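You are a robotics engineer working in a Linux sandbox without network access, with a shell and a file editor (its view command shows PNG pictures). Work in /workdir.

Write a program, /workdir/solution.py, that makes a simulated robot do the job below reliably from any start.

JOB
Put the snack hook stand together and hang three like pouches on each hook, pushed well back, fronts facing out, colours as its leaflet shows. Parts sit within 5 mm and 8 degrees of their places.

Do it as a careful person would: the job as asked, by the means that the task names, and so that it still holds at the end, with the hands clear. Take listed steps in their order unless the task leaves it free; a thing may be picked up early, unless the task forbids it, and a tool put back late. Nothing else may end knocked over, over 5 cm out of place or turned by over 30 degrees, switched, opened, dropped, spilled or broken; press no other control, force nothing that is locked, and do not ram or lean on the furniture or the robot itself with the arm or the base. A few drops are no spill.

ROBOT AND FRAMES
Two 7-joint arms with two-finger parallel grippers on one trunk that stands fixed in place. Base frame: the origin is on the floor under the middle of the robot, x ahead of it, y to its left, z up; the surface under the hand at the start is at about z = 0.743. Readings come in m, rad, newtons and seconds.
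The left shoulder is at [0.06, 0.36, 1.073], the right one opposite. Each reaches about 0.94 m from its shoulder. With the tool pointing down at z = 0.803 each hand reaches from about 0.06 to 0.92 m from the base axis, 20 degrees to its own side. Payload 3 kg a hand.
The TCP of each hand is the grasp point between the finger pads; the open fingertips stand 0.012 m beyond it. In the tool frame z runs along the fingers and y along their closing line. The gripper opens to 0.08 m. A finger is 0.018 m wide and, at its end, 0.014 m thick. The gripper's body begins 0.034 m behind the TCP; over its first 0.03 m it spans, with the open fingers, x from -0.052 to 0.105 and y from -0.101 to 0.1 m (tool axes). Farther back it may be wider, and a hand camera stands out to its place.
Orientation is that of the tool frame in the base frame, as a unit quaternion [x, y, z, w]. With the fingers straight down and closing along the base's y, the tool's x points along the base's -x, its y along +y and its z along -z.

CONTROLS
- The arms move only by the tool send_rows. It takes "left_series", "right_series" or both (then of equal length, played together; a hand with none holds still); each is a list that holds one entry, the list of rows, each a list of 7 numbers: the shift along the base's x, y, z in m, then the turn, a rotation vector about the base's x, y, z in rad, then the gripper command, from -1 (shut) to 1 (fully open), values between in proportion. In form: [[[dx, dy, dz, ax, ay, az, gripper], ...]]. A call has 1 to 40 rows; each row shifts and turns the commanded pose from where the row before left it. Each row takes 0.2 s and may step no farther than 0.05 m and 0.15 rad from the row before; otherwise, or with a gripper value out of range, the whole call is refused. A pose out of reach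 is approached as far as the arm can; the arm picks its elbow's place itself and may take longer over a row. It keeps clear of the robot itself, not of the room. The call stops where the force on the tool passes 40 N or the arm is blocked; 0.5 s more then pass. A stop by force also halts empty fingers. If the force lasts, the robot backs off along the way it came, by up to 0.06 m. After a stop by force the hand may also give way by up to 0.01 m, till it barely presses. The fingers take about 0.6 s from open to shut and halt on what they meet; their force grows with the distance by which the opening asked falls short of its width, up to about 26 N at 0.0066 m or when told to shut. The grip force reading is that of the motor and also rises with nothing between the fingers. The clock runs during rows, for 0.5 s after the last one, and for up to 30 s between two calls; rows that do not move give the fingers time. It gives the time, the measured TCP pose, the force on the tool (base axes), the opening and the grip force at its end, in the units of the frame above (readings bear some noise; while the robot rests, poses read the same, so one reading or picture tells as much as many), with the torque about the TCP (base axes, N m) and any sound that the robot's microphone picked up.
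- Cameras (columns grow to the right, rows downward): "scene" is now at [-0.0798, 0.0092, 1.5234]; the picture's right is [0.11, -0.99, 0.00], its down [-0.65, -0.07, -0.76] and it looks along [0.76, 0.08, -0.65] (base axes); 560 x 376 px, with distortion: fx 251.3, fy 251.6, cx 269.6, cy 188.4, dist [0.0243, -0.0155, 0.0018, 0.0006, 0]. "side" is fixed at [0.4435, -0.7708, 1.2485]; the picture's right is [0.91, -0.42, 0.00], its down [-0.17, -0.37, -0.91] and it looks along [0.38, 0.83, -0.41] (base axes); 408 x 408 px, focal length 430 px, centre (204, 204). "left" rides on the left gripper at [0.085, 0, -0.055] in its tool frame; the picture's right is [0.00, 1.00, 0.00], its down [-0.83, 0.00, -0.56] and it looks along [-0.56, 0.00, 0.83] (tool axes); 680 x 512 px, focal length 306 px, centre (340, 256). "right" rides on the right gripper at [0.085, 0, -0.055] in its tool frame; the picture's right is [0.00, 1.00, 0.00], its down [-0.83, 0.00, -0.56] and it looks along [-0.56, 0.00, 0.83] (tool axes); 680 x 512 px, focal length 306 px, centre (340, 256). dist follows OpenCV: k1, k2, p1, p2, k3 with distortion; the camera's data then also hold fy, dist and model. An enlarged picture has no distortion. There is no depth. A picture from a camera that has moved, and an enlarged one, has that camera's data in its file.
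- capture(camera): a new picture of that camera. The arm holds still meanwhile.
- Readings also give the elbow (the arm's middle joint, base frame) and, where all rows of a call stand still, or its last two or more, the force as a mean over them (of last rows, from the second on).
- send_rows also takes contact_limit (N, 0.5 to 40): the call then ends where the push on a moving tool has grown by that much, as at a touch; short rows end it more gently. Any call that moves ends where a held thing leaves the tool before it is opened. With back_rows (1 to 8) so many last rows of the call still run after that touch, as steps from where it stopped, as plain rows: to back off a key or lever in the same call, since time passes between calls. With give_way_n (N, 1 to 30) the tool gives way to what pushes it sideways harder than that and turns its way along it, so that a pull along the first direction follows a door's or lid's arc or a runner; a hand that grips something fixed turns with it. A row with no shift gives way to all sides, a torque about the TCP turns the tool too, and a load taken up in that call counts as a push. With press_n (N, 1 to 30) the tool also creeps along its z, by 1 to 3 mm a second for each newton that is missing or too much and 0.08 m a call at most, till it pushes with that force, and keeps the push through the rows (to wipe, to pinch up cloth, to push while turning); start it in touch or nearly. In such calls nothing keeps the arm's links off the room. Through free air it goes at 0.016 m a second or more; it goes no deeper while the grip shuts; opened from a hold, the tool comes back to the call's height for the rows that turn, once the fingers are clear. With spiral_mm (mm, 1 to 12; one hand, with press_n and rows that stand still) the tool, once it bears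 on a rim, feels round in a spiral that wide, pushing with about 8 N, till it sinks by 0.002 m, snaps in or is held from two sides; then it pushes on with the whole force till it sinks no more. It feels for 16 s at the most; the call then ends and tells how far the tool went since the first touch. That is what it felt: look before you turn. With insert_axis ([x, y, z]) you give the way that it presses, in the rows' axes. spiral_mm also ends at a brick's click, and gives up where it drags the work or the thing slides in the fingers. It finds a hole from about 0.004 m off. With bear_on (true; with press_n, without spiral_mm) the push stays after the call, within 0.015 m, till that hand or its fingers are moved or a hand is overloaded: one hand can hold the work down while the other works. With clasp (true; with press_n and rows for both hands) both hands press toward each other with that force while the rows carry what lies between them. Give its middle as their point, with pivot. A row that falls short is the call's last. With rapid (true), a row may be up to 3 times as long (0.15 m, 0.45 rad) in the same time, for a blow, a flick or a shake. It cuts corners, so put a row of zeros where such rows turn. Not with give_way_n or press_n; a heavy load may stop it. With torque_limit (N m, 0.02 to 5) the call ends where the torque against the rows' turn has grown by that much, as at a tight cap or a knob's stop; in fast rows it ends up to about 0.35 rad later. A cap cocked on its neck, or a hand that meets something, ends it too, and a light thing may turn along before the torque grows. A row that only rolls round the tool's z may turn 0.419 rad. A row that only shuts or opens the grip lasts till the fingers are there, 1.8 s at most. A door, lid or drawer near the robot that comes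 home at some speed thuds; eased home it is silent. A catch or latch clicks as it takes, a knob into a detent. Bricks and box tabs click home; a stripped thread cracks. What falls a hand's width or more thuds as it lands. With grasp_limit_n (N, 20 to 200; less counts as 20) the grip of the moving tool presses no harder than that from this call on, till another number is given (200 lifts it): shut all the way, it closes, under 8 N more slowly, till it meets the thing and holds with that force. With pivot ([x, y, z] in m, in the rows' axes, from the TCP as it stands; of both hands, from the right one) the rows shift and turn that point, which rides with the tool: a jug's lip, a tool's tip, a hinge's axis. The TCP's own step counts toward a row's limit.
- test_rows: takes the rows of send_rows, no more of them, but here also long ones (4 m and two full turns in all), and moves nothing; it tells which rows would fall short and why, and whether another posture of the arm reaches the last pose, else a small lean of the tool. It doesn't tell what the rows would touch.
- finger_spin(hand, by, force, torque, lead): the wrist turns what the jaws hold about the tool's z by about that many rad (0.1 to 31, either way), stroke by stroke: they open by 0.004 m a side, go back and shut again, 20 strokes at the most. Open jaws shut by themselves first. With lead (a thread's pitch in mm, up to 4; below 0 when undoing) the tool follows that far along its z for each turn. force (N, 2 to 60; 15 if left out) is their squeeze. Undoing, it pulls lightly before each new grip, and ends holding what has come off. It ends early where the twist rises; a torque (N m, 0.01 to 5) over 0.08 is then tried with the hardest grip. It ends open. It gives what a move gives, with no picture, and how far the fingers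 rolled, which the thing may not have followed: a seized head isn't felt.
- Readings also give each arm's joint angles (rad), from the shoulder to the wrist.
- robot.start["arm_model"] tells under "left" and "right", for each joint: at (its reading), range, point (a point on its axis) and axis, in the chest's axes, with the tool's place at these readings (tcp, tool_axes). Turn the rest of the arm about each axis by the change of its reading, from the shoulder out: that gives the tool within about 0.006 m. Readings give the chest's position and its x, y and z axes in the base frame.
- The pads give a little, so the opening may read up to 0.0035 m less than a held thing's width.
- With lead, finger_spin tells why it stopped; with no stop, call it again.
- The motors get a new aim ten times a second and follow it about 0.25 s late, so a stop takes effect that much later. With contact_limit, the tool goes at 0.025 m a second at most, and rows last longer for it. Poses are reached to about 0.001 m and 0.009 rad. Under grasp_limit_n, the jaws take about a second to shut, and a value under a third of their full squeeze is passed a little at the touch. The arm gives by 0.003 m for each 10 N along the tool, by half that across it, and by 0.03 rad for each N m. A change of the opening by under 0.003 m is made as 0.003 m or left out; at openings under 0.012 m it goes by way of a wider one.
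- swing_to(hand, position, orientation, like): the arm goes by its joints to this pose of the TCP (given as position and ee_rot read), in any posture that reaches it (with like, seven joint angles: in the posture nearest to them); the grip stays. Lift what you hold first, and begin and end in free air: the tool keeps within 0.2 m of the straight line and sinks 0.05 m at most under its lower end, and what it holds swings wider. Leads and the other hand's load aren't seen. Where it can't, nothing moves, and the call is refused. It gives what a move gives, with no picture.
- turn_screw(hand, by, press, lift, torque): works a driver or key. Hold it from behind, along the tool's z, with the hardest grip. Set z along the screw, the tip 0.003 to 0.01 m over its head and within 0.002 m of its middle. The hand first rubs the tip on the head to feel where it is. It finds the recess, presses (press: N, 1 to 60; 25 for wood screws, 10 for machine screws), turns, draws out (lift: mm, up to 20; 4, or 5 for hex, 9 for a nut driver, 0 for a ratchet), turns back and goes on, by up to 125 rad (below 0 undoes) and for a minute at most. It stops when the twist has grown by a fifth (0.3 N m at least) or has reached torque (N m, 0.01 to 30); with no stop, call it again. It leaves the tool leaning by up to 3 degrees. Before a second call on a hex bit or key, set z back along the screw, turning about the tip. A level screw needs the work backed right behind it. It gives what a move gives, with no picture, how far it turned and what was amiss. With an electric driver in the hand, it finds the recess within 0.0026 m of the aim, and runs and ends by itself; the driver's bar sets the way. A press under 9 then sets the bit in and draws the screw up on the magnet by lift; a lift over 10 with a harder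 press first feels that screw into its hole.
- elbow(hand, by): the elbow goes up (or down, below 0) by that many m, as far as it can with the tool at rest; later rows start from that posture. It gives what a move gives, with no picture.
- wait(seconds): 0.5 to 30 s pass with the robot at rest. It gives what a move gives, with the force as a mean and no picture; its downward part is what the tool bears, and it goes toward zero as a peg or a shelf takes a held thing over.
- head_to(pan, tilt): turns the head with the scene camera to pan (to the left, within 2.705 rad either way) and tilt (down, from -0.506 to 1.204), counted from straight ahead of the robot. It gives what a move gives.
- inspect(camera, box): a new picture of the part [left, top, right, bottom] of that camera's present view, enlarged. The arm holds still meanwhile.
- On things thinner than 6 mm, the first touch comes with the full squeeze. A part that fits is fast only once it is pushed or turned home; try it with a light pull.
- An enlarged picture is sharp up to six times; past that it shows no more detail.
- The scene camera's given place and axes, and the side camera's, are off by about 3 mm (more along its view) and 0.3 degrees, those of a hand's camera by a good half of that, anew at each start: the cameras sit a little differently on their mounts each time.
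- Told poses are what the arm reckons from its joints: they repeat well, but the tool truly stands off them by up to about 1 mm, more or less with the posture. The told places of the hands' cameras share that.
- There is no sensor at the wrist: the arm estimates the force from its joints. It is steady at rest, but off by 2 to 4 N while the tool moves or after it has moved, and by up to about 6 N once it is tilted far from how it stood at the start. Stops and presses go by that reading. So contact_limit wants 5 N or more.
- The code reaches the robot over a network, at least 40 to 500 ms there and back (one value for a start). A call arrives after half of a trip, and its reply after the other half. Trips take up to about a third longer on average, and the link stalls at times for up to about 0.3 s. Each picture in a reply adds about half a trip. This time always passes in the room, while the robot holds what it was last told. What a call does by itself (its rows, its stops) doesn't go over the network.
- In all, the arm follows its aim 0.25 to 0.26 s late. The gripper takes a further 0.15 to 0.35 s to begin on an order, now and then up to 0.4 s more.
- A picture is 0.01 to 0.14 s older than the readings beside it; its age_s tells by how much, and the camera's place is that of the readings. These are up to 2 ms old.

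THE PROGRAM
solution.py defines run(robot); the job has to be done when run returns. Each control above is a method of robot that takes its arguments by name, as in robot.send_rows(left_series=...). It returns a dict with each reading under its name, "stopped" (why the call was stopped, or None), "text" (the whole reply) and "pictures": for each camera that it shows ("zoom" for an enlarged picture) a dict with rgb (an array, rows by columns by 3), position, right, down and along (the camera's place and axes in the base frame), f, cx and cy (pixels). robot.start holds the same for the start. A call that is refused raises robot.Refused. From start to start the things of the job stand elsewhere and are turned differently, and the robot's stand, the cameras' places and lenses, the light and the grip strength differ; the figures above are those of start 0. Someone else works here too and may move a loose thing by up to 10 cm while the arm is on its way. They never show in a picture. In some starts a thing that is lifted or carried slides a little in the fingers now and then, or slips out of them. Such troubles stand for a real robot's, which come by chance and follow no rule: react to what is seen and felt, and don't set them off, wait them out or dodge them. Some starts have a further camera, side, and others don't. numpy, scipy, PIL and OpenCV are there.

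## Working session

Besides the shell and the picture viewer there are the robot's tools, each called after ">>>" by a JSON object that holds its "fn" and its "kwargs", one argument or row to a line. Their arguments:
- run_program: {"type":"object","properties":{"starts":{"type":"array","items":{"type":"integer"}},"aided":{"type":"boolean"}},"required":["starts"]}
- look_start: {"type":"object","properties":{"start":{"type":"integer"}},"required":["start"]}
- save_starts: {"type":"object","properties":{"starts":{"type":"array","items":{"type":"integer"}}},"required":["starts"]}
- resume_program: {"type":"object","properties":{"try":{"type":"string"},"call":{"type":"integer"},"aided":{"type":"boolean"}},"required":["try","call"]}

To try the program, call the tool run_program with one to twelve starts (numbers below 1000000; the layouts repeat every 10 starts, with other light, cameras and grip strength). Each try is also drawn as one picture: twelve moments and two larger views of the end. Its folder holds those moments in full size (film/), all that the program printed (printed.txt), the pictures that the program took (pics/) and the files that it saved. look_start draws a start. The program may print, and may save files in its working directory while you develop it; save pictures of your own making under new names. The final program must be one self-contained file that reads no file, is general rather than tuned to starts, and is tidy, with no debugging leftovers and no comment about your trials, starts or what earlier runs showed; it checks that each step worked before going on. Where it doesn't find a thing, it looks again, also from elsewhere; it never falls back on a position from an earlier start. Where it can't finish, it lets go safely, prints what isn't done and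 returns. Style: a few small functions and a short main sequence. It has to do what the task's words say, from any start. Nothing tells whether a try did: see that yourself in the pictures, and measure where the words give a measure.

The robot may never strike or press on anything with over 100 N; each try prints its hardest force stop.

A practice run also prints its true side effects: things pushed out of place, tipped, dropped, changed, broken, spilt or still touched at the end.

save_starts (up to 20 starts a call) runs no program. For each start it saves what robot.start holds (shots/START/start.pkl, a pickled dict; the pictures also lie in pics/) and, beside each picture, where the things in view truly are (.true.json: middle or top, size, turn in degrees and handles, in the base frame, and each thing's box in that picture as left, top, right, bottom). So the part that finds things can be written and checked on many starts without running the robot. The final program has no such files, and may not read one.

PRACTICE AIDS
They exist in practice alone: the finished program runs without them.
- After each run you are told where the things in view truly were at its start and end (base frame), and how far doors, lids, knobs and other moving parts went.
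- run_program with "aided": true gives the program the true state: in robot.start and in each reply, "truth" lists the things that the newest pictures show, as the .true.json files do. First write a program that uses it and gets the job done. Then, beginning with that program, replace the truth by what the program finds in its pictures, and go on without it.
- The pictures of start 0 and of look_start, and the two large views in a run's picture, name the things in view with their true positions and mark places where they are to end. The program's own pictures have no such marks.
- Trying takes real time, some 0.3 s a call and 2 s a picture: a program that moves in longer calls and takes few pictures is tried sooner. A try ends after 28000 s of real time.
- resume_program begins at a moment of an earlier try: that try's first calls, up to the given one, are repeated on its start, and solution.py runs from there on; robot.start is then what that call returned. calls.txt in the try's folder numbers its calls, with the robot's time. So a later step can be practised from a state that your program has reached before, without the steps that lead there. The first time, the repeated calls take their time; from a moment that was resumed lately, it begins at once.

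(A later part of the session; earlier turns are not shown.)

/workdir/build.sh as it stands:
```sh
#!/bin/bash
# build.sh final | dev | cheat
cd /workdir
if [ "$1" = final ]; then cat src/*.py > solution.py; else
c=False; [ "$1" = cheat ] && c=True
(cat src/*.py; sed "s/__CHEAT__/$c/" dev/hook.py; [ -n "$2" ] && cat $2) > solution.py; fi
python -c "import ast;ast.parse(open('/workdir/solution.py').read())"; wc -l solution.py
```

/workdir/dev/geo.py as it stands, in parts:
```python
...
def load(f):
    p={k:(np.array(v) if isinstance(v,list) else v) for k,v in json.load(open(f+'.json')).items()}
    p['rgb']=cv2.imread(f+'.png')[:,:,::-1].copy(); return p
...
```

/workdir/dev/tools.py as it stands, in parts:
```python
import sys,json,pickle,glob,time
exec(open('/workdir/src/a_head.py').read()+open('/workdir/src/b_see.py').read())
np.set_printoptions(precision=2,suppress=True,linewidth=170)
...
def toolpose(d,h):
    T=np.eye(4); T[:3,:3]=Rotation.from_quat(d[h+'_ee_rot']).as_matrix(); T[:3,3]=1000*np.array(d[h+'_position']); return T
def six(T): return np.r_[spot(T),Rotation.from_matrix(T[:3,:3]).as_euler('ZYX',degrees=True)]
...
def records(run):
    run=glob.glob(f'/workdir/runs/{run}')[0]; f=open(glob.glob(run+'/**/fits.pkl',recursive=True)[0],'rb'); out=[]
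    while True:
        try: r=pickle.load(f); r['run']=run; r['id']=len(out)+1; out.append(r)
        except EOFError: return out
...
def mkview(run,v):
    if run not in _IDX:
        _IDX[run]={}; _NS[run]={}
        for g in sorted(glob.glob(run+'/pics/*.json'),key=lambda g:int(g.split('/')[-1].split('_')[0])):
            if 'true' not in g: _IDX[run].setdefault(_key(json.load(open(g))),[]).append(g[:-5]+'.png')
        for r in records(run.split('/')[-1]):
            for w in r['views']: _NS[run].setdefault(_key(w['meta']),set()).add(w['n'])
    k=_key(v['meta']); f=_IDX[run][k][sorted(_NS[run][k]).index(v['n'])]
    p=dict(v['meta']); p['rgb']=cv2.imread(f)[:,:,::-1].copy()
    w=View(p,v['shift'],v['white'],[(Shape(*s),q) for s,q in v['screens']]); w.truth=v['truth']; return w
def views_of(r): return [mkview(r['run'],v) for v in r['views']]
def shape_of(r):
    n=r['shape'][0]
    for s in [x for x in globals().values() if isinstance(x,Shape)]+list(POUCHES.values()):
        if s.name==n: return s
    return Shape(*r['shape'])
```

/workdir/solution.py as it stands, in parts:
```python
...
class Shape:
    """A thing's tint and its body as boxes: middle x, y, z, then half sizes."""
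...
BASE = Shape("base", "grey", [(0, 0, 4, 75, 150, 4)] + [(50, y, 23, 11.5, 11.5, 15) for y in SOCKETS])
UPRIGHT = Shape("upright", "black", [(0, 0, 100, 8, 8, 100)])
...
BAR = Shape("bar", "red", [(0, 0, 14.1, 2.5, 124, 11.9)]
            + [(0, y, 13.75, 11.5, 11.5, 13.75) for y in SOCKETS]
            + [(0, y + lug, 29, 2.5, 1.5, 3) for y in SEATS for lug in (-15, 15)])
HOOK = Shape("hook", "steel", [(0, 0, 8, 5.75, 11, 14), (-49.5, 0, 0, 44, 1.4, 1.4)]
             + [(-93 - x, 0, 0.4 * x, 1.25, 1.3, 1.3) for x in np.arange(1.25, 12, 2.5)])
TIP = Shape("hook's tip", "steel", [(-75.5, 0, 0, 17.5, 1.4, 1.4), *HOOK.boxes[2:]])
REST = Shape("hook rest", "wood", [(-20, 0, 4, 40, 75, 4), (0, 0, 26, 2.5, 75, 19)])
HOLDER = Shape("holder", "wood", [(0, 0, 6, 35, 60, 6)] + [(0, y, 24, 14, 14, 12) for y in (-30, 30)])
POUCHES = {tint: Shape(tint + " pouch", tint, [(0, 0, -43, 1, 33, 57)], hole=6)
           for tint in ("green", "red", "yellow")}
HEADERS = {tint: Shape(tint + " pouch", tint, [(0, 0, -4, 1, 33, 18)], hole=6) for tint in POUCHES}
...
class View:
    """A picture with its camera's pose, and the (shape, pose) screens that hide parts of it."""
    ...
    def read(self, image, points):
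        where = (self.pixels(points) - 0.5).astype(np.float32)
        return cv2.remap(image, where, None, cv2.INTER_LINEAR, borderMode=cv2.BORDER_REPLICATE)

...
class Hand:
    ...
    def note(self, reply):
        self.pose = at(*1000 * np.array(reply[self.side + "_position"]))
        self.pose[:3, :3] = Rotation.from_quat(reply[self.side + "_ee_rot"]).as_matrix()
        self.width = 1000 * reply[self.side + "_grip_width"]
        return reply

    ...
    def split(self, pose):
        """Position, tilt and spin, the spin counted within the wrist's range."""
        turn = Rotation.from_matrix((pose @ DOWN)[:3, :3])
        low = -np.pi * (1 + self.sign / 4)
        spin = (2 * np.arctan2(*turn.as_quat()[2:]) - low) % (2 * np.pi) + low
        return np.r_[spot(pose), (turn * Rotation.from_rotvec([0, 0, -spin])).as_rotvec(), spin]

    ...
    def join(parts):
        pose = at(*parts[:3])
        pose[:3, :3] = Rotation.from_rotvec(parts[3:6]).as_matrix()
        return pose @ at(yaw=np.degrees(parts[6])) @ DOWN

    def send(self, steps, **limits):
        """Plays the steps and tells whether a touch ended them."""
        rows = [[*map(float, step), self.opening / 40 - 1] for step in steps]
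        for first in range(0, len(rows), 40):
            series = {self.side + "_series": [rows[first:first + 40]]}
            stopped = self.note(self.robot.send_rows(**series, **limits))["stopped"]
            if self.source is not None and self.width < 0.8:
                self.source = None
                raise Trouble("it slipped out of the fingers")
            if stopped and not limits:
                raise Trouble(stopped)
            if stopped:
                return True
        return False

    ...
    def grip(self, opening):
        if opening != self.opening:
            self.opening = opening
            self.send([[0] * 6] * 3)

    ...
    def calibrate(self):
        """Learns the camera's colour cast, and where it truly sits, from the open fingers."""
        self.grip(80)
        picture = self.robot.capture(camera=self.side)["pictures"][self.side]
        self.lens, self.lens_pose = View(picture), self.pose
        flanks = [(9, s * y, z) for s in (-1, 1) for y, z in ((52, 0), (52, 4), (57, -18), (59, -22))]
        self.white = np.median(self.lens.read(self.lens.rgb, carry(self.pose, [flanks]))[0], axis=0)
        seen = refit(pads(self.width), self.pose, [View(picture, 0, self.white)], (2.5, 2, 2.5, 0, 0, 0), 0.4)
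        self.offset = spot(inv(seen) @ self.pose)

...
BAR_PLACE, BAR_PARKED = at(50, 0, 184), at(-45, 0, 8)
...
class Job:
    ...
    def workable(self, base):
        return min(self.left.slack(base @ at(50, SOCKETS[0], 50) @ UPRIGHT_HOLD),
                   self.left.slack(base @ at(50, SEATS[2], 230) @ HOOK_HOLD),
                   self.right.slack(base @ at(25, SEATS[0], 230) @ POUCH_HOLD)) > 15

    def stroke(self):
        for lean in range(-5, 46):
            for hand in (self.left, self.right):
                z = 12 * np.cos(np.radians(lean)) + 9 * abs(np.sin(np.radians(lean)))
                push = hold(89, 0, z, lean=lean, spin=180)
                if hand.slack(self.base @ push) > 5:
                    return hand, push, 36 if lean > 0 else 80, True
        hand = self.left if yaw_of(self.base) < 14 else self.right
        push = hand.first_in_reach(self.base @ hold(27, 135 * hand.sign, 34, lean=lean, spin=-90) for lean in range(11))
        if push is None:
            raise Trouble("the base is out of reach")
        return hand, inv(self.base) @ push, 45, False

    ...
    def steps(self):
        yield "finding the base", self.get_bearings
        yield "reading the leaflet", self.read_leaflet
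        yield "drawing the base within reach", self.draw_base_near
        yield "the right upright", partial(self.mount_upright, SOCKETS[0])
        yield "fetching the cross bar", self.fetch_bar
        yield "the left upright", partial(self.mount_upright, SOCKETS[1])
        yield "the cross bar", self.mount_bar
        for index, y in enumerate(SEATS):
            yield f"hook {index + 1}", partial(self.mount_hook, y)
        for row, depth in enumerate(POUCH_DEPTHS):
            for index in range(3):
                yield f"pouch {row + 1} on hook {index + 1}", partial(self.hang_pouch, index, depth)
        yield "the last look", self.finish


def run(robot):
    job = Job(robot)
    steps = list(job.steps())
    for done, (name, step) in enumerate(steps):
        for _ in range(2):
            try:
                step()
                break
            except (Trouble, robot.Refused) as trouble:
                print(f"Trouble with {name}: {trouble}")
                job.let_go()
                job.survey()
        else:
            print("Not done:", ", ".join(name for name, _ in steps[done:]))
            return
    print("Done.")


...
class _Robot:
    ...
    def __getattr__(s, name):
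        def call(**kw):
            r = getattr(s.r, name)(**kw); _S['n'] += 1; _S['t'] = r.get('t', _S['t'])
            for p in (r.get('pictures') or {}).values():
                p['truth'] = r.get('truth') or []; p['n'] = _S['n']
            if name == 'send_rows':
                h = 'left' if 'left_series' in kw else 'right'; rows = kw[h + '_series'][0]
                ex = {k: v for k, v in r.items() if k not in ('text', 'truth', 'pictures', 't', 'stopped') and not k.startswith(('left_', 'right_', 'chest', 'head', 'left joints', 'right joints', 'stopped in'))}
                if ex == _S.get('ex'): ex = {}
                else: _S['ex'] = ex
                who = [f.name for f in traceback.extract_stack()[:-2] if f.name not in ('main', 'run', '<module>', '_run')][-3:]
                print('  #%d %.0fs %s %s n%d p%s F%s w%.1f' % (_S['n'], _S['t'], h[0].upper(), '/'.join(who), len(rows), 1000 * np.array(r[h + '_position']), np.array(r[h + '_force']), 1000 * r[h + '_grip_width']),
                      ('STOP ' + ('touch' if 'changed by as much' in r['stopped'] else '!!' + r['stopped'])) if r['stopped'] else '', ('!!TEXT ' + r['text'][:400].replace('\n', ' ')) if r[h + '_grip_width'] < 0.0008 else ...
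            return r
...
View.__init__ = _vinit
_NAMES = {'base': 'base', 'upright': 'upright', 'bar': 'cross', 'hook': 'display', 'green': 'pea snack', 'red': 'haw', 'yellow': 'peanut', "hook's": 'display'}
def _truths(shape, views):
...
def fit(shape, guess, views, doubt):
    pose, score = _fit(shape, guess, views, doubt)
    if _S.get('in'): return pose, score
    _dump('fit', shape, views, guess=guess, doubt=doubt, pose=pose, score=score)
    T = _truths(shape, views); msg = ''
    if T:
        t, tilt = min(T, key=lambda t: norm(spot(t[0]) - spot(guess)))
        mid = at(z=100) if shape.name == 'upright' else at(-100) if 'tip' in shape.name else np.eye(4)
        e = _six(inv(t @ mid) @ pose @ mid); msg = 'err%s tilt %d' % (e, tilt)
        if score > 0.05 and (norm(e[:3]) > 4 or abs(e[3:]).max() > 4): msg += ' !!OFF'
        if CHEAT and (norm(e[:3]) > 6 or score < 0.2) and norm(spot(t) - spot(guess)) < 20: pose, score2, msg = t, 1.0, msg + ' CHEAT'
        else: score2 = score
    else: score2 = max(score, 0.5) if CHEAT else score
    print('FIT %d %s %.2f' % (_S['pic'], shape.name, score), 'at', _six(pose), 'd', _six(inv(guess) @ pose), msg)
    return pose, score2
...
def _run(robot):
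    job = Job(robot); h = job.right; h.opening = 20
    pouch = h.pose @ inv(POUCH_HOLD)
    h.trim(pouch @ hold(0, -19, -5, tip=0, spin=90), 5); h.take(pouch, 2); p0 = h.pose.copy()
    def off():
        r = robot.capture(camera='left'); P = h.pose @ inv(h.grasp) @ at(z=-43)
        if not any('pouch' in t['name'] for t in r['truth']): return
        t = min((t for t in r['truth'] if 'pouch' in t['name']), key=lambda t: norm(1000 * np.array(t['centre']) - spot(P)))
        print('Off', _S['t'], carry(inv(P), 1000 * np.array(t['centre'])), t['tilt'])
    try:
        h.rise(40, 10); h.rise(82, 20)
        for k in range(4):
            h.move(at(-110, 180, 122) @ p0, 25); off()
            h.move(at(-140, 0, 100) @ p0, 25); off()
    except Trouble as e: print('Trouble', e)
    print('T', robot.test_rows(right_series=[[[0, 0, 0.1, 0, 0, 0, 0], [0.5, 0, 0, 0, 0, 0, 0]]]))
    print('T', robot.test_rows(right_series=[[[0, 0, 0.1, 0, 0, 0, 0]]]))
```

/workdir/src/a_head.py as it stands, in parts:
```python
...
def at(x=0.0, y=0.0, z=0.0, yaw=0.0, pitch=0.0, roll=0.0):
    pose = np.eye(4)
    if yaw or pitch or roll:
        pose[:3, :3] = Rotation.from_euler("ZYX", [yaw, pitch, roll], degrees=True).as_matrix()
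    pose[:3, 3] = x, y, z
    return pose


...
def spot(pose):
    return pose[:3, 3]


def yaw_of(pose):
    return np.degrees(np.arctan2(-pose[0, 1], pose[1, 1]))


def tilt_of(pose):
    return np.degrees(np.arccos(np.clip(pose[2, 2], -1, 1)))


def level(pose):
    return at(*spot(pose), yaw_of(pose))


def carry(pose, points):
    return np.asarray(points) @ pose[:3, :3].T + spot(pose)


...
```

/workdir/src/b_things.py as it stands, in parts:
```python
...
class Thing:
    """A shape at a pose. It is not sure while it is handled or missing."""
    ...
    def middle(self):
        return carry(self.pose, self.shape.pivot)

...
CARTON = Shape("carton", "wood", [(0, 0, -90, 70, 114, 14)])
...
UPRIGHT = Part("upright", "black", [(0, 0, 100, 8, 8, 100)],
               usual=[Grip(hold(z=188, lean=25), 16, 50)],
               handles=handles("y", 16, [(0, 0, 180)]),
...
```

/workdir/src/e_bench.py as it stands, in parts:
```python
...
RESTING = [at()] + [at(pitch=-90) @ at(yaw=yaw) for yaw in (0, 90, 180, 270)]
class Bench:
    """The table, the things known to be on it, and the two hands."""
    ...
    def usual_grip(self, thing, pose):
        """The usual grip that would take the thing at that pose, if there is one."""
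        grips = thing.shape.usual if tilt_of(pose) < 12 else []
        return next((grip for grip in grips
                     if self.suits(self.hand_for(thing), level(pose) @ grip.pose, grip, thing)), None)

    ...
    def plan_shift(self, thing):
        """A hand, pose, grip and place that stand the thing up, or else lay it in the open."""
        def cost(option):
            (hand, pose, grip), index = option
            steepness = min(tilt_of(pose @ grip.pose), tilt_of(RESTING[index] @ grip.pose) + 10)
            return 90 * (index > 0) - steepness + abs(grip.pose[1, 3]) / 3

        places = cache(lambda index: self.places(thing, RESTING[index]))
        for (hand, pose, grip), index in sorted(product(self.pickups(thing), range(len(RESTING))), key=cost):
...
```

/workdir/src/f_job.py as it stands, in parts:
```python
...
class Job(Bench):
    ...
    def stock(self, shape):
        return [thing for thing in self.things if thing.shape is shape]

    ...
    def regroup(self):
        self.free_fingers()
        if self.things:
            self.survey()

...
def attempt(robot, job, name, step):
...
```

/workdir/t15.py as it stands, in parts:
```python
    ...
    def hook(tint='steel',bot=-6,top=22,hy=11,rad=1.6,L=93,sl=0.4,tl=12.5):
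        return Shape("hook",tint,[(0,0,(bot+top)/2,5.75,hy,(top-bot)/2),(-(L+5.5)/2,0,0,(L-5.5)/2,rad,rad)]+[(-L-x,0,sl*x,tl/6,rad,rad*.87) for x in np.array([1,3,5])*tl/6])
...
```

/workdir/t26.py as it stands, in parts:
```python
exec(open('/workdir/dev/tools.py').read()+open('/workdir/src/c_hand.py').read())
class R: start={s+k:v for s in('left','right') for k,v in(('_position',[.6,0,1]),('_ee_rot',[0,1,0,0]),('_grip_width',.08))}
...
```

```bash
cd /workdir; cat > dev/hook.py <<'E'


# ================= development wrapper (not part of the final program)
import pickle, traceback, sys, time, base64, zlib
np.set_printoptions(precision=1, suppress=True, linewidth=200)
CFG = dict(drop={}, salt=0, resume=None, until=None)
_S = dict(n=0, t=0, pic=0, job=None, plan={})
def _six(T): return np.r_[spot(T), Rotation.from_matrix(T[:3, :3]).as_euler('ZYX', degrees=True)]
_ROWS = {'upright': 55, 'bar': 45, 'hook': 45, 'pouch': 42}
class _Robot:
    def __init__(s, r): s.r = r; s.start = r.start; s.Refused = r.Refused
    def raw(s, name, kw):
        r = getattr(s.r, name)(**kw); _S['n'] += 1; _S['t'] = r.get('t', _S['t']); return r
    def inject(s, h, kw):
        hand = getattr(_S['job'], h); rows = kw[h + '_series'][0]
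        if not hand.load or not np.abs(np.array(rows)[:, :3]).sum(): return
        kind = hand.load.shape.name.split()[-1]; key = id(hand.load)
        if key not in _S['plan']: _S['plan'][key] = int(_S['rng'].integers(2, _ROWS[kind])) if _S['rng'].random() < CFG['drop'].get(kind, 0) else 10 ** 6
        k = _S['plan'][key]; _S['plan'][key] -= len(rows)
        if k >= len(rows): return
        _S['plan'][key] = 10 ** 6; g = min(hand.width + 12, 80) / 40 - 1
        new = rows[:k] + [[*r[:6], g] for r in rows[k:k + 6]]
        s.raw('send_rows', {**kw, h + '_series': [new[:40]]})
        s.raw('send_rows', {h + '_series': [[[0] * 6 + [g]] * 4]})
        r = s.raw('wait', dict(seconds=0.5)); r['stopped'] = 'INJECTED: the held thing left the tool'; return r
    def __getattr__(s, name):
        def call(**kw):
            h = 'left' if 'left_series' in kw else 'right'
            r = (name == 'send_rows' and s.inject(h, kw)) or s.raw(name, kw)
            for p in (r.get('pictures') or {}).values():
                p['truth'] = r.get('truth') or []; p['n'] = _S['n']
            if name == 'test_rows' and 'short' in r['text']: print('  #%d test %s' % (_S['n'], r['text'][:260]))
            if name == 'send_rows':
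                rows = kw[h + '_series'][0]
                who = [f.name for f in traceback.extract_stack()[:-2] if f.name not in ('main', 'run', '<module>', '_run', 'move', 'follow')][-3:]
                print('  #%d %.0fs %s %s n%d p%s F%s w%.1f' % (_S['n'], _S['t'], h[0].upper(), '/'.join(who), len(rows), 1000 * np.array(r[h + '_position']), np.array(r[h + '_force']), 1000 * r[h + '_grip_width']),
                      ('STOP ' + ('touch' if 'changed by as much' in r['stopped'] else '!!' + r['stopped'])) if r['stopped'] else '', '!!REACH' if 'out of reach' in r['text'] else '')
            return r
        return call
_vi = View.__init__
def _vinit(self, picture, shift=0.0, white=1.0, screens=()):
    _vi(self, picture, shift, white, screens)
    self.truth, self.n, self.white = picture.get('truth', []), picture.get('n', 0), white
    self.meta = {k: v for k, v in picture.items() if k not in ('rgb', 'truth')}; self.shift = shift
View.__init__ = _vinit
_NAMES = {'base': 'base', 'upright': 'upright', 'cross': 'cross', 'hook': 'display', 'green': 'pea snack', 'red': 'haw', 'yellow': 'peanut', "hook's": 'display'}
_MID = {'base': (0, 0, 19), 'upright': (0, 0, 100), 'cross': (0, 0, 16), 'display': (-50, 0, 8)}
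def _key(shape): return _NAMES.get(shape.name.split()[0]) if shape.name != 'hook rest' else None
def _truths(shape, views):
    out = {}; key = _key(shape)
    for v in views:
        for t in v.truth:
            if key and key in t['name']:
                c = 1000 * np.array(t['centre']); y = t['yaw'] + 90
                if key == 'upright': y = (y + 45) % 90 - 45
                if key == 'cross': y = (y + 90) % 180 - 90
                T = at(*c, y, pitch=-t['tilt'] * (key == 'display' and t['tilt'] < 15)) @ at(*-np.array(_MID.get(key, (0, 0, -43))))
                out[tuple(np.round(c / 8))] = (T, t['tilt'], c)
    return list(out.values())
def _err(shape, pose, views):
    T = _truths(shape, views)
    if not T: return ''
    m = carry(pose, _MID.get(_key(shape), (0, 0, -43))); t, tilt, c = min(T, key=lambda t: norm(t[2] - m))
    if tilt > 15 or tilt_of(pose) > 15: return 'errc%s tilt %d/%d yaw %d/%d' % (m - c, tilt_of(pose), tilt, yaw_of(pose), yaw_of(t)) + ' !!OFF' * bool(norm(m - c) > 5 or (abs(tilt - tilt_of(pose)) > 10 and shape is not UPRIGHT))
    mid = at(z=100) if shape.name == 'upright' else at(-100) if 'tip' in shape.name else np.eye(4)
    e = _six(inv(t @ mid) @ pose @ mid)
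    if shape.name in ('upright', 'cross bar'): e[3] = (e[3] + 45) % 90 - 45
    return 'err%s tilt %d' % (e, tilt) + ' !!OFF' * bool(norm(e[:3]) > 4.5 or abs(e[3:]).max() > 5)
def _dump(kind, shape, views, **kw):
    _S['pic'] += 1
    pk = lambda s: (s.name, s.tint, s.boxes, s.hole)
    pickle.dump(dict(kind=kind, shape=pk(shape), who=[f.name for f in traceback.extract_stack()[:-2] if f.name != 'refit'][-3:], truths=_truths(shape, views), table=_S['job'].table,
                     views=[dict(meta=v.meta, shift=v.eye - 1000 * np.array(v.meta['position']), white=v.white, n=v.n, truth=v.truth, screens=[(pk(s.shape), s.pose) for s in v.screens]) for v in views], **kw), _S['log'])
    _S['log'].flush()
_fit, _ranked = fit, ranked
def fit(shape, guess, views, doubt):
    pose, score = _fit(shape, guess, views, doubt)
    if _S.get('in'): return pose, score
    _dump('fit', shape, views, guess=guess, doubt=doubt, pose=pose, score=score)
    print('FIT %d %s %s %.2f' % (_S['pic'], [f.name for f in traceback.extract_stack()[:-1] if f.name not in ('refit', 'look')][-1], shape.name, score), 'at', _six(pose), 'd', _six(inv(guess) @ pose), _err(shape, pose, views))
    return pose, score
def ranked(shape, guesses, views, doubt):
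    _S['in'] = 1; t0 = time.time(); guesses = list(guesses)
    try: found = _ranked(shape, guesses, views, doubt)
    finally: _S['in'] = 0
    _dump('ranked', shape, views, guesses=guesses, doubt=doubt, found=found)
    print('RANK %d' % _S['pic'], traceback.extract_stack()[-2].name, shape.name, '%.0fs' % (time.time() - t0), ' '.join('%.2f' % s for _, s in found[:5]), *(('at', _six(found[0][0]), _err(shape, found[0][0], views)) if found else ()))
    return found
_plan = Bench.plan_shift
def _plan_shift(self, thing):
    t0 = time.time(); _save('plan', thing); hand, pose, grip, place = r = _plan(self, thing)
    print('Plan #%d %.0fs %s %s w%.0f from %s tilt %d tool %d -> %s yaw %d tilt %d tool %d' % (_S['n'], time.time() - t0, thing.shape.name, hand.side, grip.width, thing.middle().round() - (0, 0, round(self.table)), tilt_of(pose), 180 - tilt_of(pose @ grip.pose), carry(place, thing.shape.pivot)[:2].round(), yaw_of(place), tilt_of(place), 180 - tilt_of(place @ grip.pose)))
    return r
Bench.plan_shift = _plan_shift
_SHAPES = [BASE, CARTON, HOLDER, REST, BAR, UPRIGHT, HOOK, *POUCHES.values()]
def _save(tag, thing=None):
    j = _S['job']; ix = lambda t: j.things.index(t) if t else None
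    st = dict(n=_S['n'], tag=tag, thing=ix(thing), step=_S.get('step'), table=j.table, colours=j.colours, base=j.base.pose,
              things=[(_SHAPES.index(t.shape), {k: v for k, v in vars(t).items() if k != 'shape'}) for t in j.things],
              hands=[dict(opening=h.opening, offset=h.offset, white=h.white, grasp=h.grasp, lens_pose=h.lens_pose, lens=h.lens and h.lens.meta, load=ix(h.load), pose=h.pose, width=h.width) for h in j.hands])
    pickle.dump(st, _S['states']); _S['states'].flush()
def _load(j, st):
    j.table, j.colours, j.base.pose = st['table'], st['colours'], st['base']
    for i, d in st['things']:
        t = j.base if i == 0 else Thing(_SHAPES[i], at()); vars(t).update(d); j.things.append(t)
    for h, d in zip(j.hands, st['hands']):
        vars(h).update(d); h.load = None if d['load'] is None else j.things[d['load']]
        h.lens = d['lens'] and View({**d['lens'], 'rgb': np.zeros((512, 680, 3))})
    _S['n'] = st['n']
_regroup = Job.regroup
def _rg(self): _save('regroup'); print('Regroup #%d' % _S['n']); _regroup(self)
Job.regroup = _rg
def _run(robot, job):
    steps = list(job.steps()); bad = []
    if CFG['resume']:
        st = CFG['resume']; steps = steps[[n for n, _ in steps].index(st['step']):]
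        if st['tag'] == 'regroup': job.regroup()
    for k, (name, step) in enumerate(steps):
        _S['step'] = name; _save('step'); print('== %s #%d %.0fs' % (name, _S['n'], _S['t']))
        if not attempt(robot, job, name, step):
            bad.append(name); print('Failed', name)
            if 'pouch' not in name: break
            attempt(robot, job, 'clear', job.clear_hands)
        if CFG['until'] in (name, k + 1): break
    attempt(robot, job, 'clear', job.clear_hands)
    print('Not done:' if bad else 'Done.', bad)
def run(robot):
    _S['log'] = open('fits.pkl', 'wb'); _S['states'] = open('states.pkl', 'wb')
    _S['rng'] = np.random.default_rng([CFG['salt'], zlib.crc32(robot.start['pictures']['scene']['rgb'].tobytes()) if 'scene' in (robot.start.get('pictures') or {}) else 0])
    robot = _Robot(robot); job = _S['job'] = Job(robot)
    if CFG['resume']: _load(job, CFG['resume'])
    try: _run(robot, job)
    except Exception: print('!!CRASH', traceback.format_exc())
    for i in range(42): print(' ' * 80)
E
cat > build.py <<'E'
# build.py final | dev [drop=pouch:1,hook:.5] [salt=n] [until=name|count] [resume=run:call] [extra=file]
import sys,glob,pickle,base64,ast
src=''.join(open(f).read() for f in sorted(glob.glob('/workdir/src/*.py')))
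if sys.argv[1]!='final':
    src+=open('/workdir/dev/hook.py').read(); o=dict(a.split('=') for a in sys.argv[2:])
    if 'drop' in o: src+="CFG['drop'] = %r\n"%{k:float(v) for k,v in (x.split(':') for x in o['drop'].split(','))}
    if 'salt' in o: src+="CFG['salt'] = %s\n"%o['salt']
    if 'until' in o: src+="CFG['until'] = %r\n"%(int(o['until']) if o['until'].isdigit() else o['until'])
    if 'resume' in o:
        run,n=o['resume'].split(':'); f=open(glob.glob(f'/workdir/runs/{run}/states.pkl')[0],'rb')
        while (st:=pickle.load(f))['n']!=int(n): pass
        print('resume',st['step'],st['tag']); src+="CFG['resume'] = pickle.loads(base64.b64decode(%r))\n"%base64.b64encode(pickle.dumps(st))
    if 'extra' in o: src+=open(o['extra']).read()
ast.parse(src); open('/workdir/solution.py','w').write(src); print(src.count('\n'),'lines')
E
rm build.sh; mkdir -p old/t; mv t[0-9]*.py old/t/
python - <<'E'
s=open('/workdir/dev/tools.py').read()
s=s.replace("exec(open('/workdir/src/a_head.py').read()+open('/workdir/src/b_see.py').read())","exec(''.join(open(f).read() for f in sorted(glob.glob('/workdir/src/*.py'))))")
s=s.replace("[(Shape(*s),q) for s,q in v['screens']]","[Thing(Shape(*s),q) for s,q in v['screens']]")
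s=s.replace("""+list(POUCHES.values()):
        if s.name==n: return s""","""+list((POUCHES if r['shape'][2][0][5]>30 else HEADERS).values()):
        if s.name==n: return s""")
s+='''
def states(run):
    f=open(glob.glob(f'/workdir/runs/{run}/states.pkl')[0],'rb'); out=[]
    while True:
        try: out.append(pickle.load(f))
        except EOFError: return out
class FakeRobot:
    start={s+k:v for s in('left','right') for k,v in(('_position',[.52,.5 if s=='left' else -.5,1.1]),('_ee_rot',[0,1,0,0]),('_grip_width',.08))}
    Refused=KeyError
    def test_rows(s,**k): return {'text':''}
SHAPES=[BASE, CARTON, HOLDER, REST, BAR, UPRIGHT, HOOK, *POUCHES.values()]
def job_of(st):
    j=Job(FakeRobot()); j.table,j.colours,j.base.pose=st['table'],st['colours'],st['base']
    for i,d in st['things']:
        t=j.base if i==0 else Thing(SHAPES[i],at()); vars(t).update(d); j.things.append(t)
    for h,d in zip(j.hands,st['hands']): vars(h).update(d); h.load=None if d['load'] is None else j.things[d['load']]
    return j
def names(pat): return sorted(p.split('/')[-1] for p in glob.glob('/workdir/runs/'+pat))
'''
open('/workdir/dev/tools.py','w').write(s)
E
cat > t1.py <<'E'
# offline check of grips/plans on the ten layouts, from the truth
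exec(open('/workdir/dev/tools.py').read())
def layout(s):
    T={}
    for f in glob.glob(f'shots/{s}/pics/*.true.json'):
        d=json.load(open(f))
        for t in (d if isinstance(d,list) else d.get('things',d)): T[(t['name'],tuple(t['centre']))]=t
    P=lambda k,off:[at(*1000*np.array(t['centre']),t['yaw']+90)@at(*off) for (n,c),t in T.items() if k in n]
    j=Job(FakeRobot()); j.base.pose=P('base',(0,0,-19))[0]; j.table=j.base.pose[2,3]
    mean=lambda L:level(np.mean(L,0))
    po=[Thing(POUCHES[c],p) for c,k in(('green','pea snack'),('red','haw'),('yellow','peanut')) for p in P(k,(0,0,43))]
    H=mean(P('upright',(0,0,-112))); R=mean(P('display',(50,0,-33)))
    j.things=[j.base,Thing(CARTON,mean([t.pose for t in po])),*po,Thing(BAR,P('cross',(0,0,-16))[0]),Thing(HOLDER,H),*[Thing(UPRIGHT,H@at(0,y,12)) for y in(-30,30)],Thing(REST,R),*[Thing(HOOK,R@at(0,y,27,pitch=-2)) for y in(50,0,-50)]]
    b=j.base.pose; d=next(d for d in range(0,400,5) if j.workable(at(x=-d)@b)); b=b@at(yaw=np.clip((b[1,3]-60)/10-yaw_of(b),-d/12,d/12)); d=next(d for d in range(0,400,5) if j.workable(at(x=-d)@b))
    j.base.pose=at(x=-d)@b; return j
if __name__=='__main__' and sys.argv[0]=='t1.py':
  for s in range(10):
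    j=layout(s); t0=time.time(); u=j.stock(UPRIGHT); bar,=j.stock(BAR)
    ix=lambda t:next((i for i,g in enumerate(t.shape.usual) if g is j.usual_grip(t,t.pose)),'X')
    print(s,six(j.base.pose)[[0,1,3]].round(),'upr',ix(u[0]),end=' '); u[0].pose=j.base.pose@at(50,-135,8); print(ix(u[1]),'bar',ix(bar),end=' ')
    if ix(bar)=='X':
        try: h,p,g,pl=j.plan_shift(bar); print(h.side,g.width,round(180-tilt_of(p@g.pose)),spot(g.pose).round(),six(pl)[:4].round(),'%.0fs'%(time.time()-t0),end=' ')
        except Trouble as e: print(e)
    u[1].pose=j.base.pose@at(50,135,8); bar.pose=j.base.pose@BAR_PLACE
    print('hooks',[ix(t) for t in j.stock(HOOK)],'pouches',*[ix(t) for t in j.things if t.shape.hole])
E
python t1.py
```

```text
0 [721. 129.   1.] upr X 0 bar X left 34.6 27 [ 0.  0. 44.] [676. 128. 751.   1.] 1s hooks [0, 0, 0] pouches 0 0 0 0 0 0 0 0 1
1 [728.  34.  -3.] upr X 0 bar X left 34.6 27 [-0.  0. 44.] [683.  36. 740.  -3.] 1s hooks [0, 0, 0] pouches 0 0 0 0 0 0 0 0 0
2 [719.  16.   1.] upr X 0 bar X left 34.6 27 [ 0.  0. 44.] [674.  15. 738.   1.] 1s hooks [0, 0, 0] pouches 0 0 1 0 0 0 0 0 0
3 [715. 141.   8.] upr X 0 bar X left 34.6 45 [-0.  0. 44.] [670. 135. 745.  68.] 0s hooks [0, 0, 0] pouches 0 0 0 0 0 0 0 0 0
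4 [718. 138.   8.] upr X 0 bar X left 34.6 0 [ 0.  0. 44.] [673. 132. 746.   8.] 1s hooks [0, 0, 0] pouches 0 0 0 0 0 0 0 0 0
5 [721. 128.   7.] upr X 0 bar X left 34.6 9 [ 0. -0. 44.] [676. 123. 745.   7.] 1s hooks [0, 0, 0] pouches 0 0 0 0 0 0 0 0 0
6 [722.  27.  -3.] upr X 0 bar X left 34.6 18 [ 0.  0. 44.] [677.  30. 740.  -3.] 1s hooks [0, 0, 0] pouches 0 0 2 0 0 0 0 0 0
7 [713.  61.  17.] upr X 0 bar X left 34.6 27 [ 0.  0. 44.] [670.  48. 739.  17.] 0s hooks [0, 0, 0] pouches 0 0 0 0 0 0 0 0 0
8 [698. -21.  -2.] upr X 0 bar 0 hooks [0, 0, 0] pouches 0 0 0 0 0 0 0 0 1
9 [711.   2.  -6.] upr X 0 bar X left 34.6 18 [ 0.  0. 44.] [666.   7. 744.  -6.] 1s hooks [0, 0, 0] pouches 0 0 2 0 0 0 0 0 0
```

```bash
cd /workdir; sed -i 's/usual=\[Grip(hold(z=188, lean=25), 16, 50)\]/usual=[Grip(hold(z=188, lean=25), 16, 36)]/' src/b_things.py
python - <<'E'
p='/workdir/src/e_bench.py'; s=open(p).read()
s=s.replace("""            steepness = min(tilt_of(pose @ grip.pose), tilt_of(RESTING[index] @ grip.pose) + 10)
            return 90 * (index > 0) - steepness + abs(grip.pose[1, 3]) / 3
""","""            steepness = min(tilt_of(pose @ grip.pose), tilt_of(RESTING[index] @ grip.pose) + 10)
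            camera_up, off_centre = (pose @ grip.pose)[2, 0], abs(grip.pose[1, 3])
            return 90 * (index > 0) - steepness - 10 * camera_up + off_centre / 3
""")
open(p,'w').write(s)
E
python t1.py | cut -c1-110; python build.py dev
cat > rep.sh <<'E'
#!/bin/bash
for r in runs/$1; do echo "== $r $(grep -c REACH $r/printed.txt) reach $(grep -c stand_aside $r/printed.txt) aside"; grep -E '!!|^Trouble|^Not|^Done|^Plan|^Failed|^Traceback|Error' $r/printed.txt | grep -vE "REACH|survey base|search base" | sed -E '/^(FIT|RANK)/s/ at \[[^]]*\]( d \[[^]]*\])?//; s/  */ /g; s/\[ /[/g; s/\(the readings are.*//; s/; the commanded pose.*//; s/ F\[.*INJECTED.*/ INJ/' | grep -v "slipped out" | cut -c1-${2:-150}; done
E
```

```text
0 [721. 129.   1.] upr 0 0 bar X left 34.6 27 [ 0.  0. 44.] [676. 128. 751.   1.] 1s hooks [0, 0, 0] pouches 0
1 [728.  34.  -3.] upr 0 0 bar X left 34.6 27 [-0.  0. 44.] [683.  36. 740.  -3.] 1s hooks [0, 0, 0] pouches 0
2 [719.  16.   1.] upr 0 0 bar X left 34.6 27 [ 0.  0. 44.] [674.  15. 738.   1.] 1s hooks [0, 0, 0] pouches 0
3 [715. 141.   8.] upr 0 0 bar X left 34.6 45 [-0.  0. 44.] [670. 135. 745.  68.] 0s hooks [0, 0, 0] pouches 0
4 [718. 138.   8.] upr 0 0 bar X left 34.6 0 [ 0.  0. 44.] [673. 132. 746.   8.] 1s hooks [0, 0, 0] pouches 0 
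5 [721. 128.   7.] upr 0 0 bar X left 34.6 9 [ 0. -0. 44.] [676. 123. 745.   7.] 1s hooks [0, 0, 0] pouches 0 
6 [722.  27.  -3.] upr 0 0 bar X left 34.6 18 [ 0.  0. 44.] [677.  30. 740.  -3.] 1s hooks [0, 0, 0] pouches 0
7 [713.  61.  17.] upr 0 0 bar X left 34.6 27 [ 0.  0. 44.] [670.  48. 739.  17.] 1s hooks [0, 0, 0] pouches 0
8 [698. -21.  -2.] upr 0 0 bar 0 hooks [0, 0, 0] pouches 0 0 0 0 0 0 0 0 1
9 [711.   2.  -6.] upr 0 0 bar X left 34.6 18 [ 0.  0. 44.] [666.   7. 744.  -6.] 1s hooks [0, 0, 0] pouches 0
1216 lines
```

>>> {"fn": "run_program", "kwargs": {
  "starts": [41,43],
  "aided": true
}}

```text
start 41: the program ran to its end; ended at 1505 s after 745 calls; force stops 0; side effects: hanging peas is still touched; picture: runs/026_start41/film.png
truly, at the start (base frame, m): hook stand base middle [0.783, 0.034, 0.759], turned -93.0 degrees; square upright middle [0.74, 0.528, 0.852], turned -64.0 degrees; square upright middle [0.767, 0.474, 0.852], turned -64.0 degrees; cross bar middle [0.923, 0.383, 0.756], turned -68.0 degrees; display hook middle [0.765, 0.353, 0.774], turned -121.0 degrees; pea snack pouch middle [0.745, -0.285, 0.801], turned -101.0 degrees; pea snack pouch middle [0.785, -0.368, 0.801], turned -101.0 degrees; pea snack pouch middle [0.868, -0.236, 0.801], turned -101.0 degrees; display hook middle [0.739, 0.31, 0.774], turned -121.0 degrees; haw sweet pouch middle [0.731, -0.357, 0.801], turned -101.0 degrees; haw sweet pouch middle [0.814, -0.225, 0.801], turned -101.0 degrees; haw sweet pouch middle [0.853, -0.307, 0.801], turned -101.0 degrees; display hook middle [0.713, 0.267, 0.774], turned -121.0 degrees; peanut snack pouch middle [0.76, -0.214, 0.801], turned -101.0 degrees; peanut snack pouch middle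 [0.799, -0.296, 0.801], turned -101.0 degrees; peanut snack pouch middle [0.839, -0.379, 0.801], turned -101.0 degrees
truly, at the end (base frame, m): hook stand base middle [0.727, 0.037, 0.759], turned -92.0 degrees; square upright middle [0.779, 0.17, 0.849], turned -92.0 degrees; square upright middle [0.77, -0.1, 0.849], turned -92.0 degrees; cross bar middle [0.771, 0.035, 0.941], turned 88.0 degrees; display hook middle [0.725, 0.117, 0.935], turned -92.0 degrees; pea snack pouch middle [0.762, 0.116, 0.884], turned -92.0 degrees; pea snack pouch middle [0.744, 0.118, 0.882], turned -92.0 degrees; pea snack pouch middle [0.63, 0.119, 0.88], turned -92.0 degrees; display hook middle [0.722, 0.037, 0.935], turned -92.0 degrees; haw sweet pouch middle [0.757, 0.035, 0.884], turned -92.0 degrees; haw sweet pouch middle [0.737, 0.036, 0.882], turned -91.0 degrees; haw sweet pouch middle [0.853, -0.307, 0.801], turned -101.0 degrees; display hook middle [0.719, -0.043, 0.935], turned -92.0 degrees; peanut snack pouch middle [0.755, -0.044, 0.884], turned -93.0 degrees; peanut snack pouch middle [0.733, -0.044, 0.882], turned -92.0 degrees; peanut snack pouch middle [0.839, -0.379, 0.801], turned -101.0 degrees

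start 43: the program ran to its end; ended at 886 s after 542 calls; force stops 0; side effects: hanging peas is still touched; picture: runs/026_start43/film.png
truly, at the start (base frame, m): hook stand base middle [0.815, 0.141, 0.761], turned -82.0 degrees; square upright middle [0.657, 0.586, 0.854], turned -111.0 degrees; square upright middle [0.636, 0.53, 0.854], turned -111.0 degrees; cross bar middle [0.947, 0.402, 0.758], turned -101.0 degrees; display hook middle [0.579, 0.415, 0.775], turned -72.0 degrees; pea snack pouch middle [0.694, -0.189, 0.803], turned -73.0 degrees; pea snack pouch middle [0.768, -0.243, 0.803], turned -73.0 degrees; pea snack pouch middle [0.779, -0.087, 0.803], turned -73.0 degrees; display hook middle [0.594, 0.368, 0.775], turned -72.0 degrees; haw sweet pouch middle [0.715, -0.259, 0.803], turned -73.0 degrees; haw sweet pouch middle [0.726, -0.103, 0.803], turned -73.0 degrees; haw sweet pouch middle [0.8, -0.157, 0.803], turned -73.0 degrees; display hook middle [0.61, 0.32, 0.775], turned -72.0 degrees; peanut snack pouch middle [0.673, -0.119, 0.803], turned -73.0 degrees; peanut snack pouch middle [0.747, -0.173, 0.803], turned -73.0 degrees; peanut snack pouch middle [0.821, -0.227, 0.803], turned -73.0 degrees
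truly, at the end (base frame, m): hook stand base middle [0.722, 0.13, 0.761], turned -82.0 degrees; square upright middle [0.754, 0.271, 0.85], turned -82.0 degrees; square upright middle [0.79, 0.004, 0.85], turned -82.0 degrees; cross bar middle [0.772, 0.138, 0.942], turned 98.0 degrees; display hook middle [0.711, 0.211, 0.938], turned -82.0 degrees; pea snack pouch middle [0.745, 0.216, 0.886], turned -84.0 degrees; pea snack pouch middle [0.637, 0.109, 0.904], turned -82.0 degrees; pea snack pouch middle [0.779, -0.087, 0.803], turned -73.0 degrees; display hook middle [0.722, 0.131, 0.938], turned -82.0 degrees; haw sweet pouch middle [0.755, 0.137, 0.886], turned -83.0 degrees; haw sweet pouch middle [0.726, -0.103, 0.803], turned -73.0 degrees; haw sweet pouch middle [0.8, -0.157, 0.803], turned -73.0 degrees; display hook middle [0.733, 0.052, 0.938], turned -82.0 degrees; peanut snack pouch middle [0.767, 0.055, 0.886], turned -83.0 degrees; peanut snack pouch middle [0.747, -0.173, 0.803], turned -73.0 degrees; peanut snack pouch middle [0.821, -0.227, 0.803], turned -73.0 degrees
```

```bash
cd /workdir; ./rep.sh '026*' | uniq -c | head -50; grep -E "^FIT.*(thread|push_back)" runs/026_start41/printed.txt | sed 's/ at \[[^]]*\] d \[[^]]*\]//; s/  */ /g' | head -30 | cut -c1-100
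```

```text
      1 == runs/026_start41 12 reach 26 aside
      1 Trouble with finding the parts: not all pouches were found
      1 RANK 18 search yellow pouch 3s 0.54 0.54 0.50 0.48 0.48 err[-0.2 0.4 0.5 -10.8 0. 0. ] tilt 0 !!OFF
      1 RANK 21 search yellow pouch 3s 0.64 0.57 0.34 0.32 0.25 err[-1.3 0.4 0.5 -5. 0. 0. ] tilt 0 !!OFF
      2 Trouble with finding the parts: not all pouches were found
      1 Plan #122 4s cross bar left w35 from [923. 383. 14.] tilt 0 tool 26 -> [682. 38.] yaw -1 tilt 0 tool 27
      1 Trouble with bringing the cross bar within reach: the grasp missed the cross bar
      1 Plan #147 5s cross bar left w35 from [899. 298. 14.] tilt 0 tool 18 -> [682. 38.] yaw -1 tilt 0 tool 17
      1 Trouble with pouch 1 on hook 2: the red pouch is not where it should be
      1 RANK 112 track_down red pouch 4s 0.85 0.82 0.67 0.66 0.65 err[7.1 0.5 -12. -1.6 -4.4 -1.2] tilt 2 !!OFF
      1 Trouble with pouch 1 on hook 2: the red pouch is not where it should be
      1 RANK 117 track_down red pouch 5s 0.72 0.72 0.71 0.71 0.68 err[3. 0.3 -1.6 6.1 1.2 -0.1] tilt 2 !!OFF
      1 Trouble with pouch 1 on hook 2: the red pouch is not where it should be
      1 RANK 122 track_down red pouch 5s 0.71 0.70 0.70 0.69 0.68 err[2.4 0.4 -1. 8. 0.7 -0.6] tilt 2 !!OFF
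      1 RANK 123 examine red pouch 3s 0.50 0.50 0.36 0.35 0.22 err[-0.6 0.4 -1.3 -177.8 0.5 0.3] tilt 2 !!OFF
      1 Trouble with pouch 1 on hook 2: the red pouch lies where it cannot be gripped
      1 Failed pouch 1 on hook 2
      1 FIT 132 thread hook's tip 0.73 err[4.5 2. 1.2 -0.9 1.7 -0. ] tilt 5 !!OFF
      1 FIT 133 push_back green pouch 0.28 err[-8.1 -0.3 1.2 0.1 -1.1 0.6] tilt 3 !!OFF
      1 Trouble with pouch 2 on hook 1: the green pouch is not where it should be
      1 RANK 136 track_down green pouch 5s 0.55 0.52 0.49 0.48 0.41 err[-6.4 1.8 -7.8 13. -8.2 -3.9] tilt 2 !!OFF
      1 RANK 137 examine green pouch 3s 0.30 0.28 0.27 0.27 0.14 err[-1.3 3.7 -1.2 -5. -1.5 -0.9] tilt 2 !!OFF
      1 FIT 138 push_back green pouch 0.29 err[-7.3 -0.3 1. 0.5 -1.2 0.3] tilt 3 !!OFF
      1 Trouble with pouch 2 on hook 1: the green pouch is not where it should be
      1 RANK 142 examine green pouch 3s 0.30 0.27 0.25 0.23 0.17 err[16.4 -1.6 2.9 179.8 -12.5 1.6] tilt 2 !!OFF
      1 RANK 143 track_down green pouch 2s 0.36 0.33 0.31 0.29 0.28 err[8.1 -11.8 3.4 7.3 5.4 1.5] tilt 2 !!OFF
      1 RANK 144 examine green pouch 3s 0.38 0.29 0.25 0.23 0.19 err[14.8 -4.4 1.5 -177.8 -10.6 -2.2] tilt 2 !!OFF
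      2 Trouble with pouch 2 on hook 1: the green pouch lies where it cannot be gripped
      1 Failed pouch 2 on hook 1
      1 Trouble with pouch 2 on hook 2: the red pouch is not where it should be
      1 RANK 154 track_down red pouch 4s 0.56 0.51 0.48 0.46 0.46 err[6.9 2.4 1.8 -1.1 7.2 0.4] tilt 2 !!OFF
      1 RANK 155 examine red pouch 3s 0.30 0.27 0.27 0.25 0.16 errc[8.7 -0.6 1.9] tilt 15/2 yaw 178/-1 !!OFF
      1 RANK 156 track_down red pouch 5s 0.41 0.37 0.35 0.34 0.32 errc[6.8 -1. 6.9] tilt 177/2 yaw -163/-1 !!OFF
      1 RANK 157 examine red pouch 3s 0.31 0.28 0.28 0.27 0.16 err[18.7 -0.1 0.1 178.2 -13.7 -2.2] tilt 2 !!OFF
      3 Trouble with pouch 2 on hook 2: the red pouch lies where it cannot be gripped
      1 Failed pouch 2 on hook 2
      1 Trouble with pouch 2 on hook 3: the yellow pouch is not where it should be
      1 RANK 169 track_down yellow pouch 3s 0.50 0.49 0.48 0.47 0.46 err[12. 2.7 1.9 -0.4 9.4 0.5] tilt 2 !!OFF
      1 RANK 170 examine yellow pouch 3s 0.30 0.30 0.21 0.19 0.15 errc[10.8 2.1 2.5] tilt 15/2 yaw -6/-2 !!OFF
      3 Trouble with pouch 2 on hook 3: the yellow pouch lies where it cannot be gripped
      1 Failed pouch 2 on hook 3
      4 Trouble with pouch 3 on hook 1: the right hand fell short
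      1 Failed pouch 3 on hook 1
      1 !!CRASH Traceback (most recent call last):
      1 == runs/026_start43 23 reach 18 aside
      1 FIT 33 pick upright 0.83 err[-4.6 -1.5 -0.3 -0.4 0. 0. ] tilt 0 !!OFF
      1 FIT 38 register base 0.59 err[-1.6 5.8 0.7 -0.3 0. 0. ] tilt 0 !!OFF
      1 Plan #123 3s cross bar left w35 from [947. 402. 11.] tilt 1 tool 43 -> [677. 125.] yaw 67 tilt 0 tool 45
      1 FIT 44 register base 0.12 err[-5.5 -0. -1.6 -0.3 0. 0. ] tilt 0 !!OFF
      1 FIT 47 register base 0.13 err[-6. -0.4 -1.8 -0.4 0. 0. ] tilt 0 !!OFF
FIT 101 thread hook's tip 0.85 err[ 0.4 0.9 -0.1 -0.4 -0.1 0. ] tilt 2
FIT 102 thread green pouch 0.57 err[ 0.3 -0.4 -0.6 -0. 0.2 -0.7] tilt 0
FIT 103 thread hook's tip 0.74 err[-0. 1. 0.3 -0.5 0.2 0. ] tilt 2
FIT 104 push_back green pouch 0.53 err[-4.3 0.4 0.1 -0.2 -0.1 0.2] tilt 2
FIT 106 thread hook's tip 0.93 err[-1. 0.9 0.2 -0.9 0.6 0. ] tilt 4
FIT 107 thread red pouch 0.45 err[ 1.2 -0.2 -0.8 0.1 0.2 0.1] tilt 0
FIT 108 thread hook's tip 0.81 err[ 1.7 2.6 2. -2. 1.6 -0. ] tilt 4
FIT 109 push_back red pouch 0.23 err[-1.2 0.1 -0.1 -0.5 -0.3 -0.9] tilt 2
FIT 114 push_back red pouch 0.23 err[-0.3 0. -0.3 -1.1 -0.4 -0.8] tilt 2
FIT 119 push_back red pouch 0.23 err[-0.4 0.3 -0.2 0.2 -0.4 -0.8] tilt 2
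FIT 125 thread hook's tip 0.88 err[-0.1 0.3 0.1 -0.4 1. 0. ] tilt 5
FIT 126 thread yellow pouch 0.58 err[ 0.6 0.2 -0.8 0.3 0.2 -0.4] tilt 0
FIT 127 thread hook's tip 0.77 err[-0.4 0.3 0.2 -0.4 1. 0. ] tilt 5
FIT 128 push_back yellow pouch 0.47 err[-3. -0.5 0.3 -0.4 0.1 0.2] tilt 2
FIT 130 thread hook's tip 0.84 err[ 1.3 0.4 -0.3 0. 0.8 0. ] tilt 5
FIT 131 thread green pouch 0.59 err[ 1. -1. -0.6 0.4 -0.2 -0.8] tilt 0
FIT 132 thread hook's tip 0.73 err[ 4.5 2. 1.2 -0.9 1.7 -0. ] tilt 5 !!OFF
FIT 133 push_back green pouch 0.28 err[-8.1 -0.3 1.2 0.1 -1.1 0.6] tilt 3 !!OFF
FIT 138 push_back green pouch 0.29 err[-7.3 -0.3 1. 0.5 -1.2 0.3] tilt 3 !!OFF
FIT 148 thread hook's tip 0.82 err[ 1.6 -0.4 -0.3 0.4 0.4 0. ] tilt 6
FIT 149 thread red pouch 0.52 err[ 1. -0.4 -0.8 0. 0.2 -1.2] tilt 0
FIT 150 thread hook's tip 0.82 err[ 2.7 -1.6 -1.1 1. -0.1 0. ] tilt 6
FIT 151 push_back red pouch 0.11 err[-0.8 -0.3 -0.1 -0.3 1.7 -1.3] tilt 2
FIT 163 thread hook's tip 0.86 err[ 0.7 0. -0.3 0.2 0.4 0. ] tilt 6
FIT 164 thread yellow pouch 0.57 err[ 0.6 0.4 -0.1 -0.1 0.3 -0.5] tilt 0
FIT 165 thread hook's tip 0.84 err[ 0.4 0.5 -0.3 -0.1 0.3 0. ] tilt 6
FIT 166 push_back yellow pouch 0.11 err[ 0.6 0.2 -0.3 -0.2 1.3 0.3] tilt 2
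FIT 176 thread hook's tip 0.86 err[ 0. -0.3 0.5 0.3 1.3 0. ] tilt 7
FIT 177 thread green pouch 0.65 err[ 1.8 -1.2 -0.3 -0.2 0.1 -0.5] tilt 0
FIT 180 thread hook's tip 0.89 err[-0.4 -0.6 0.4 0.3 1.3 0. ] tilt 7
```

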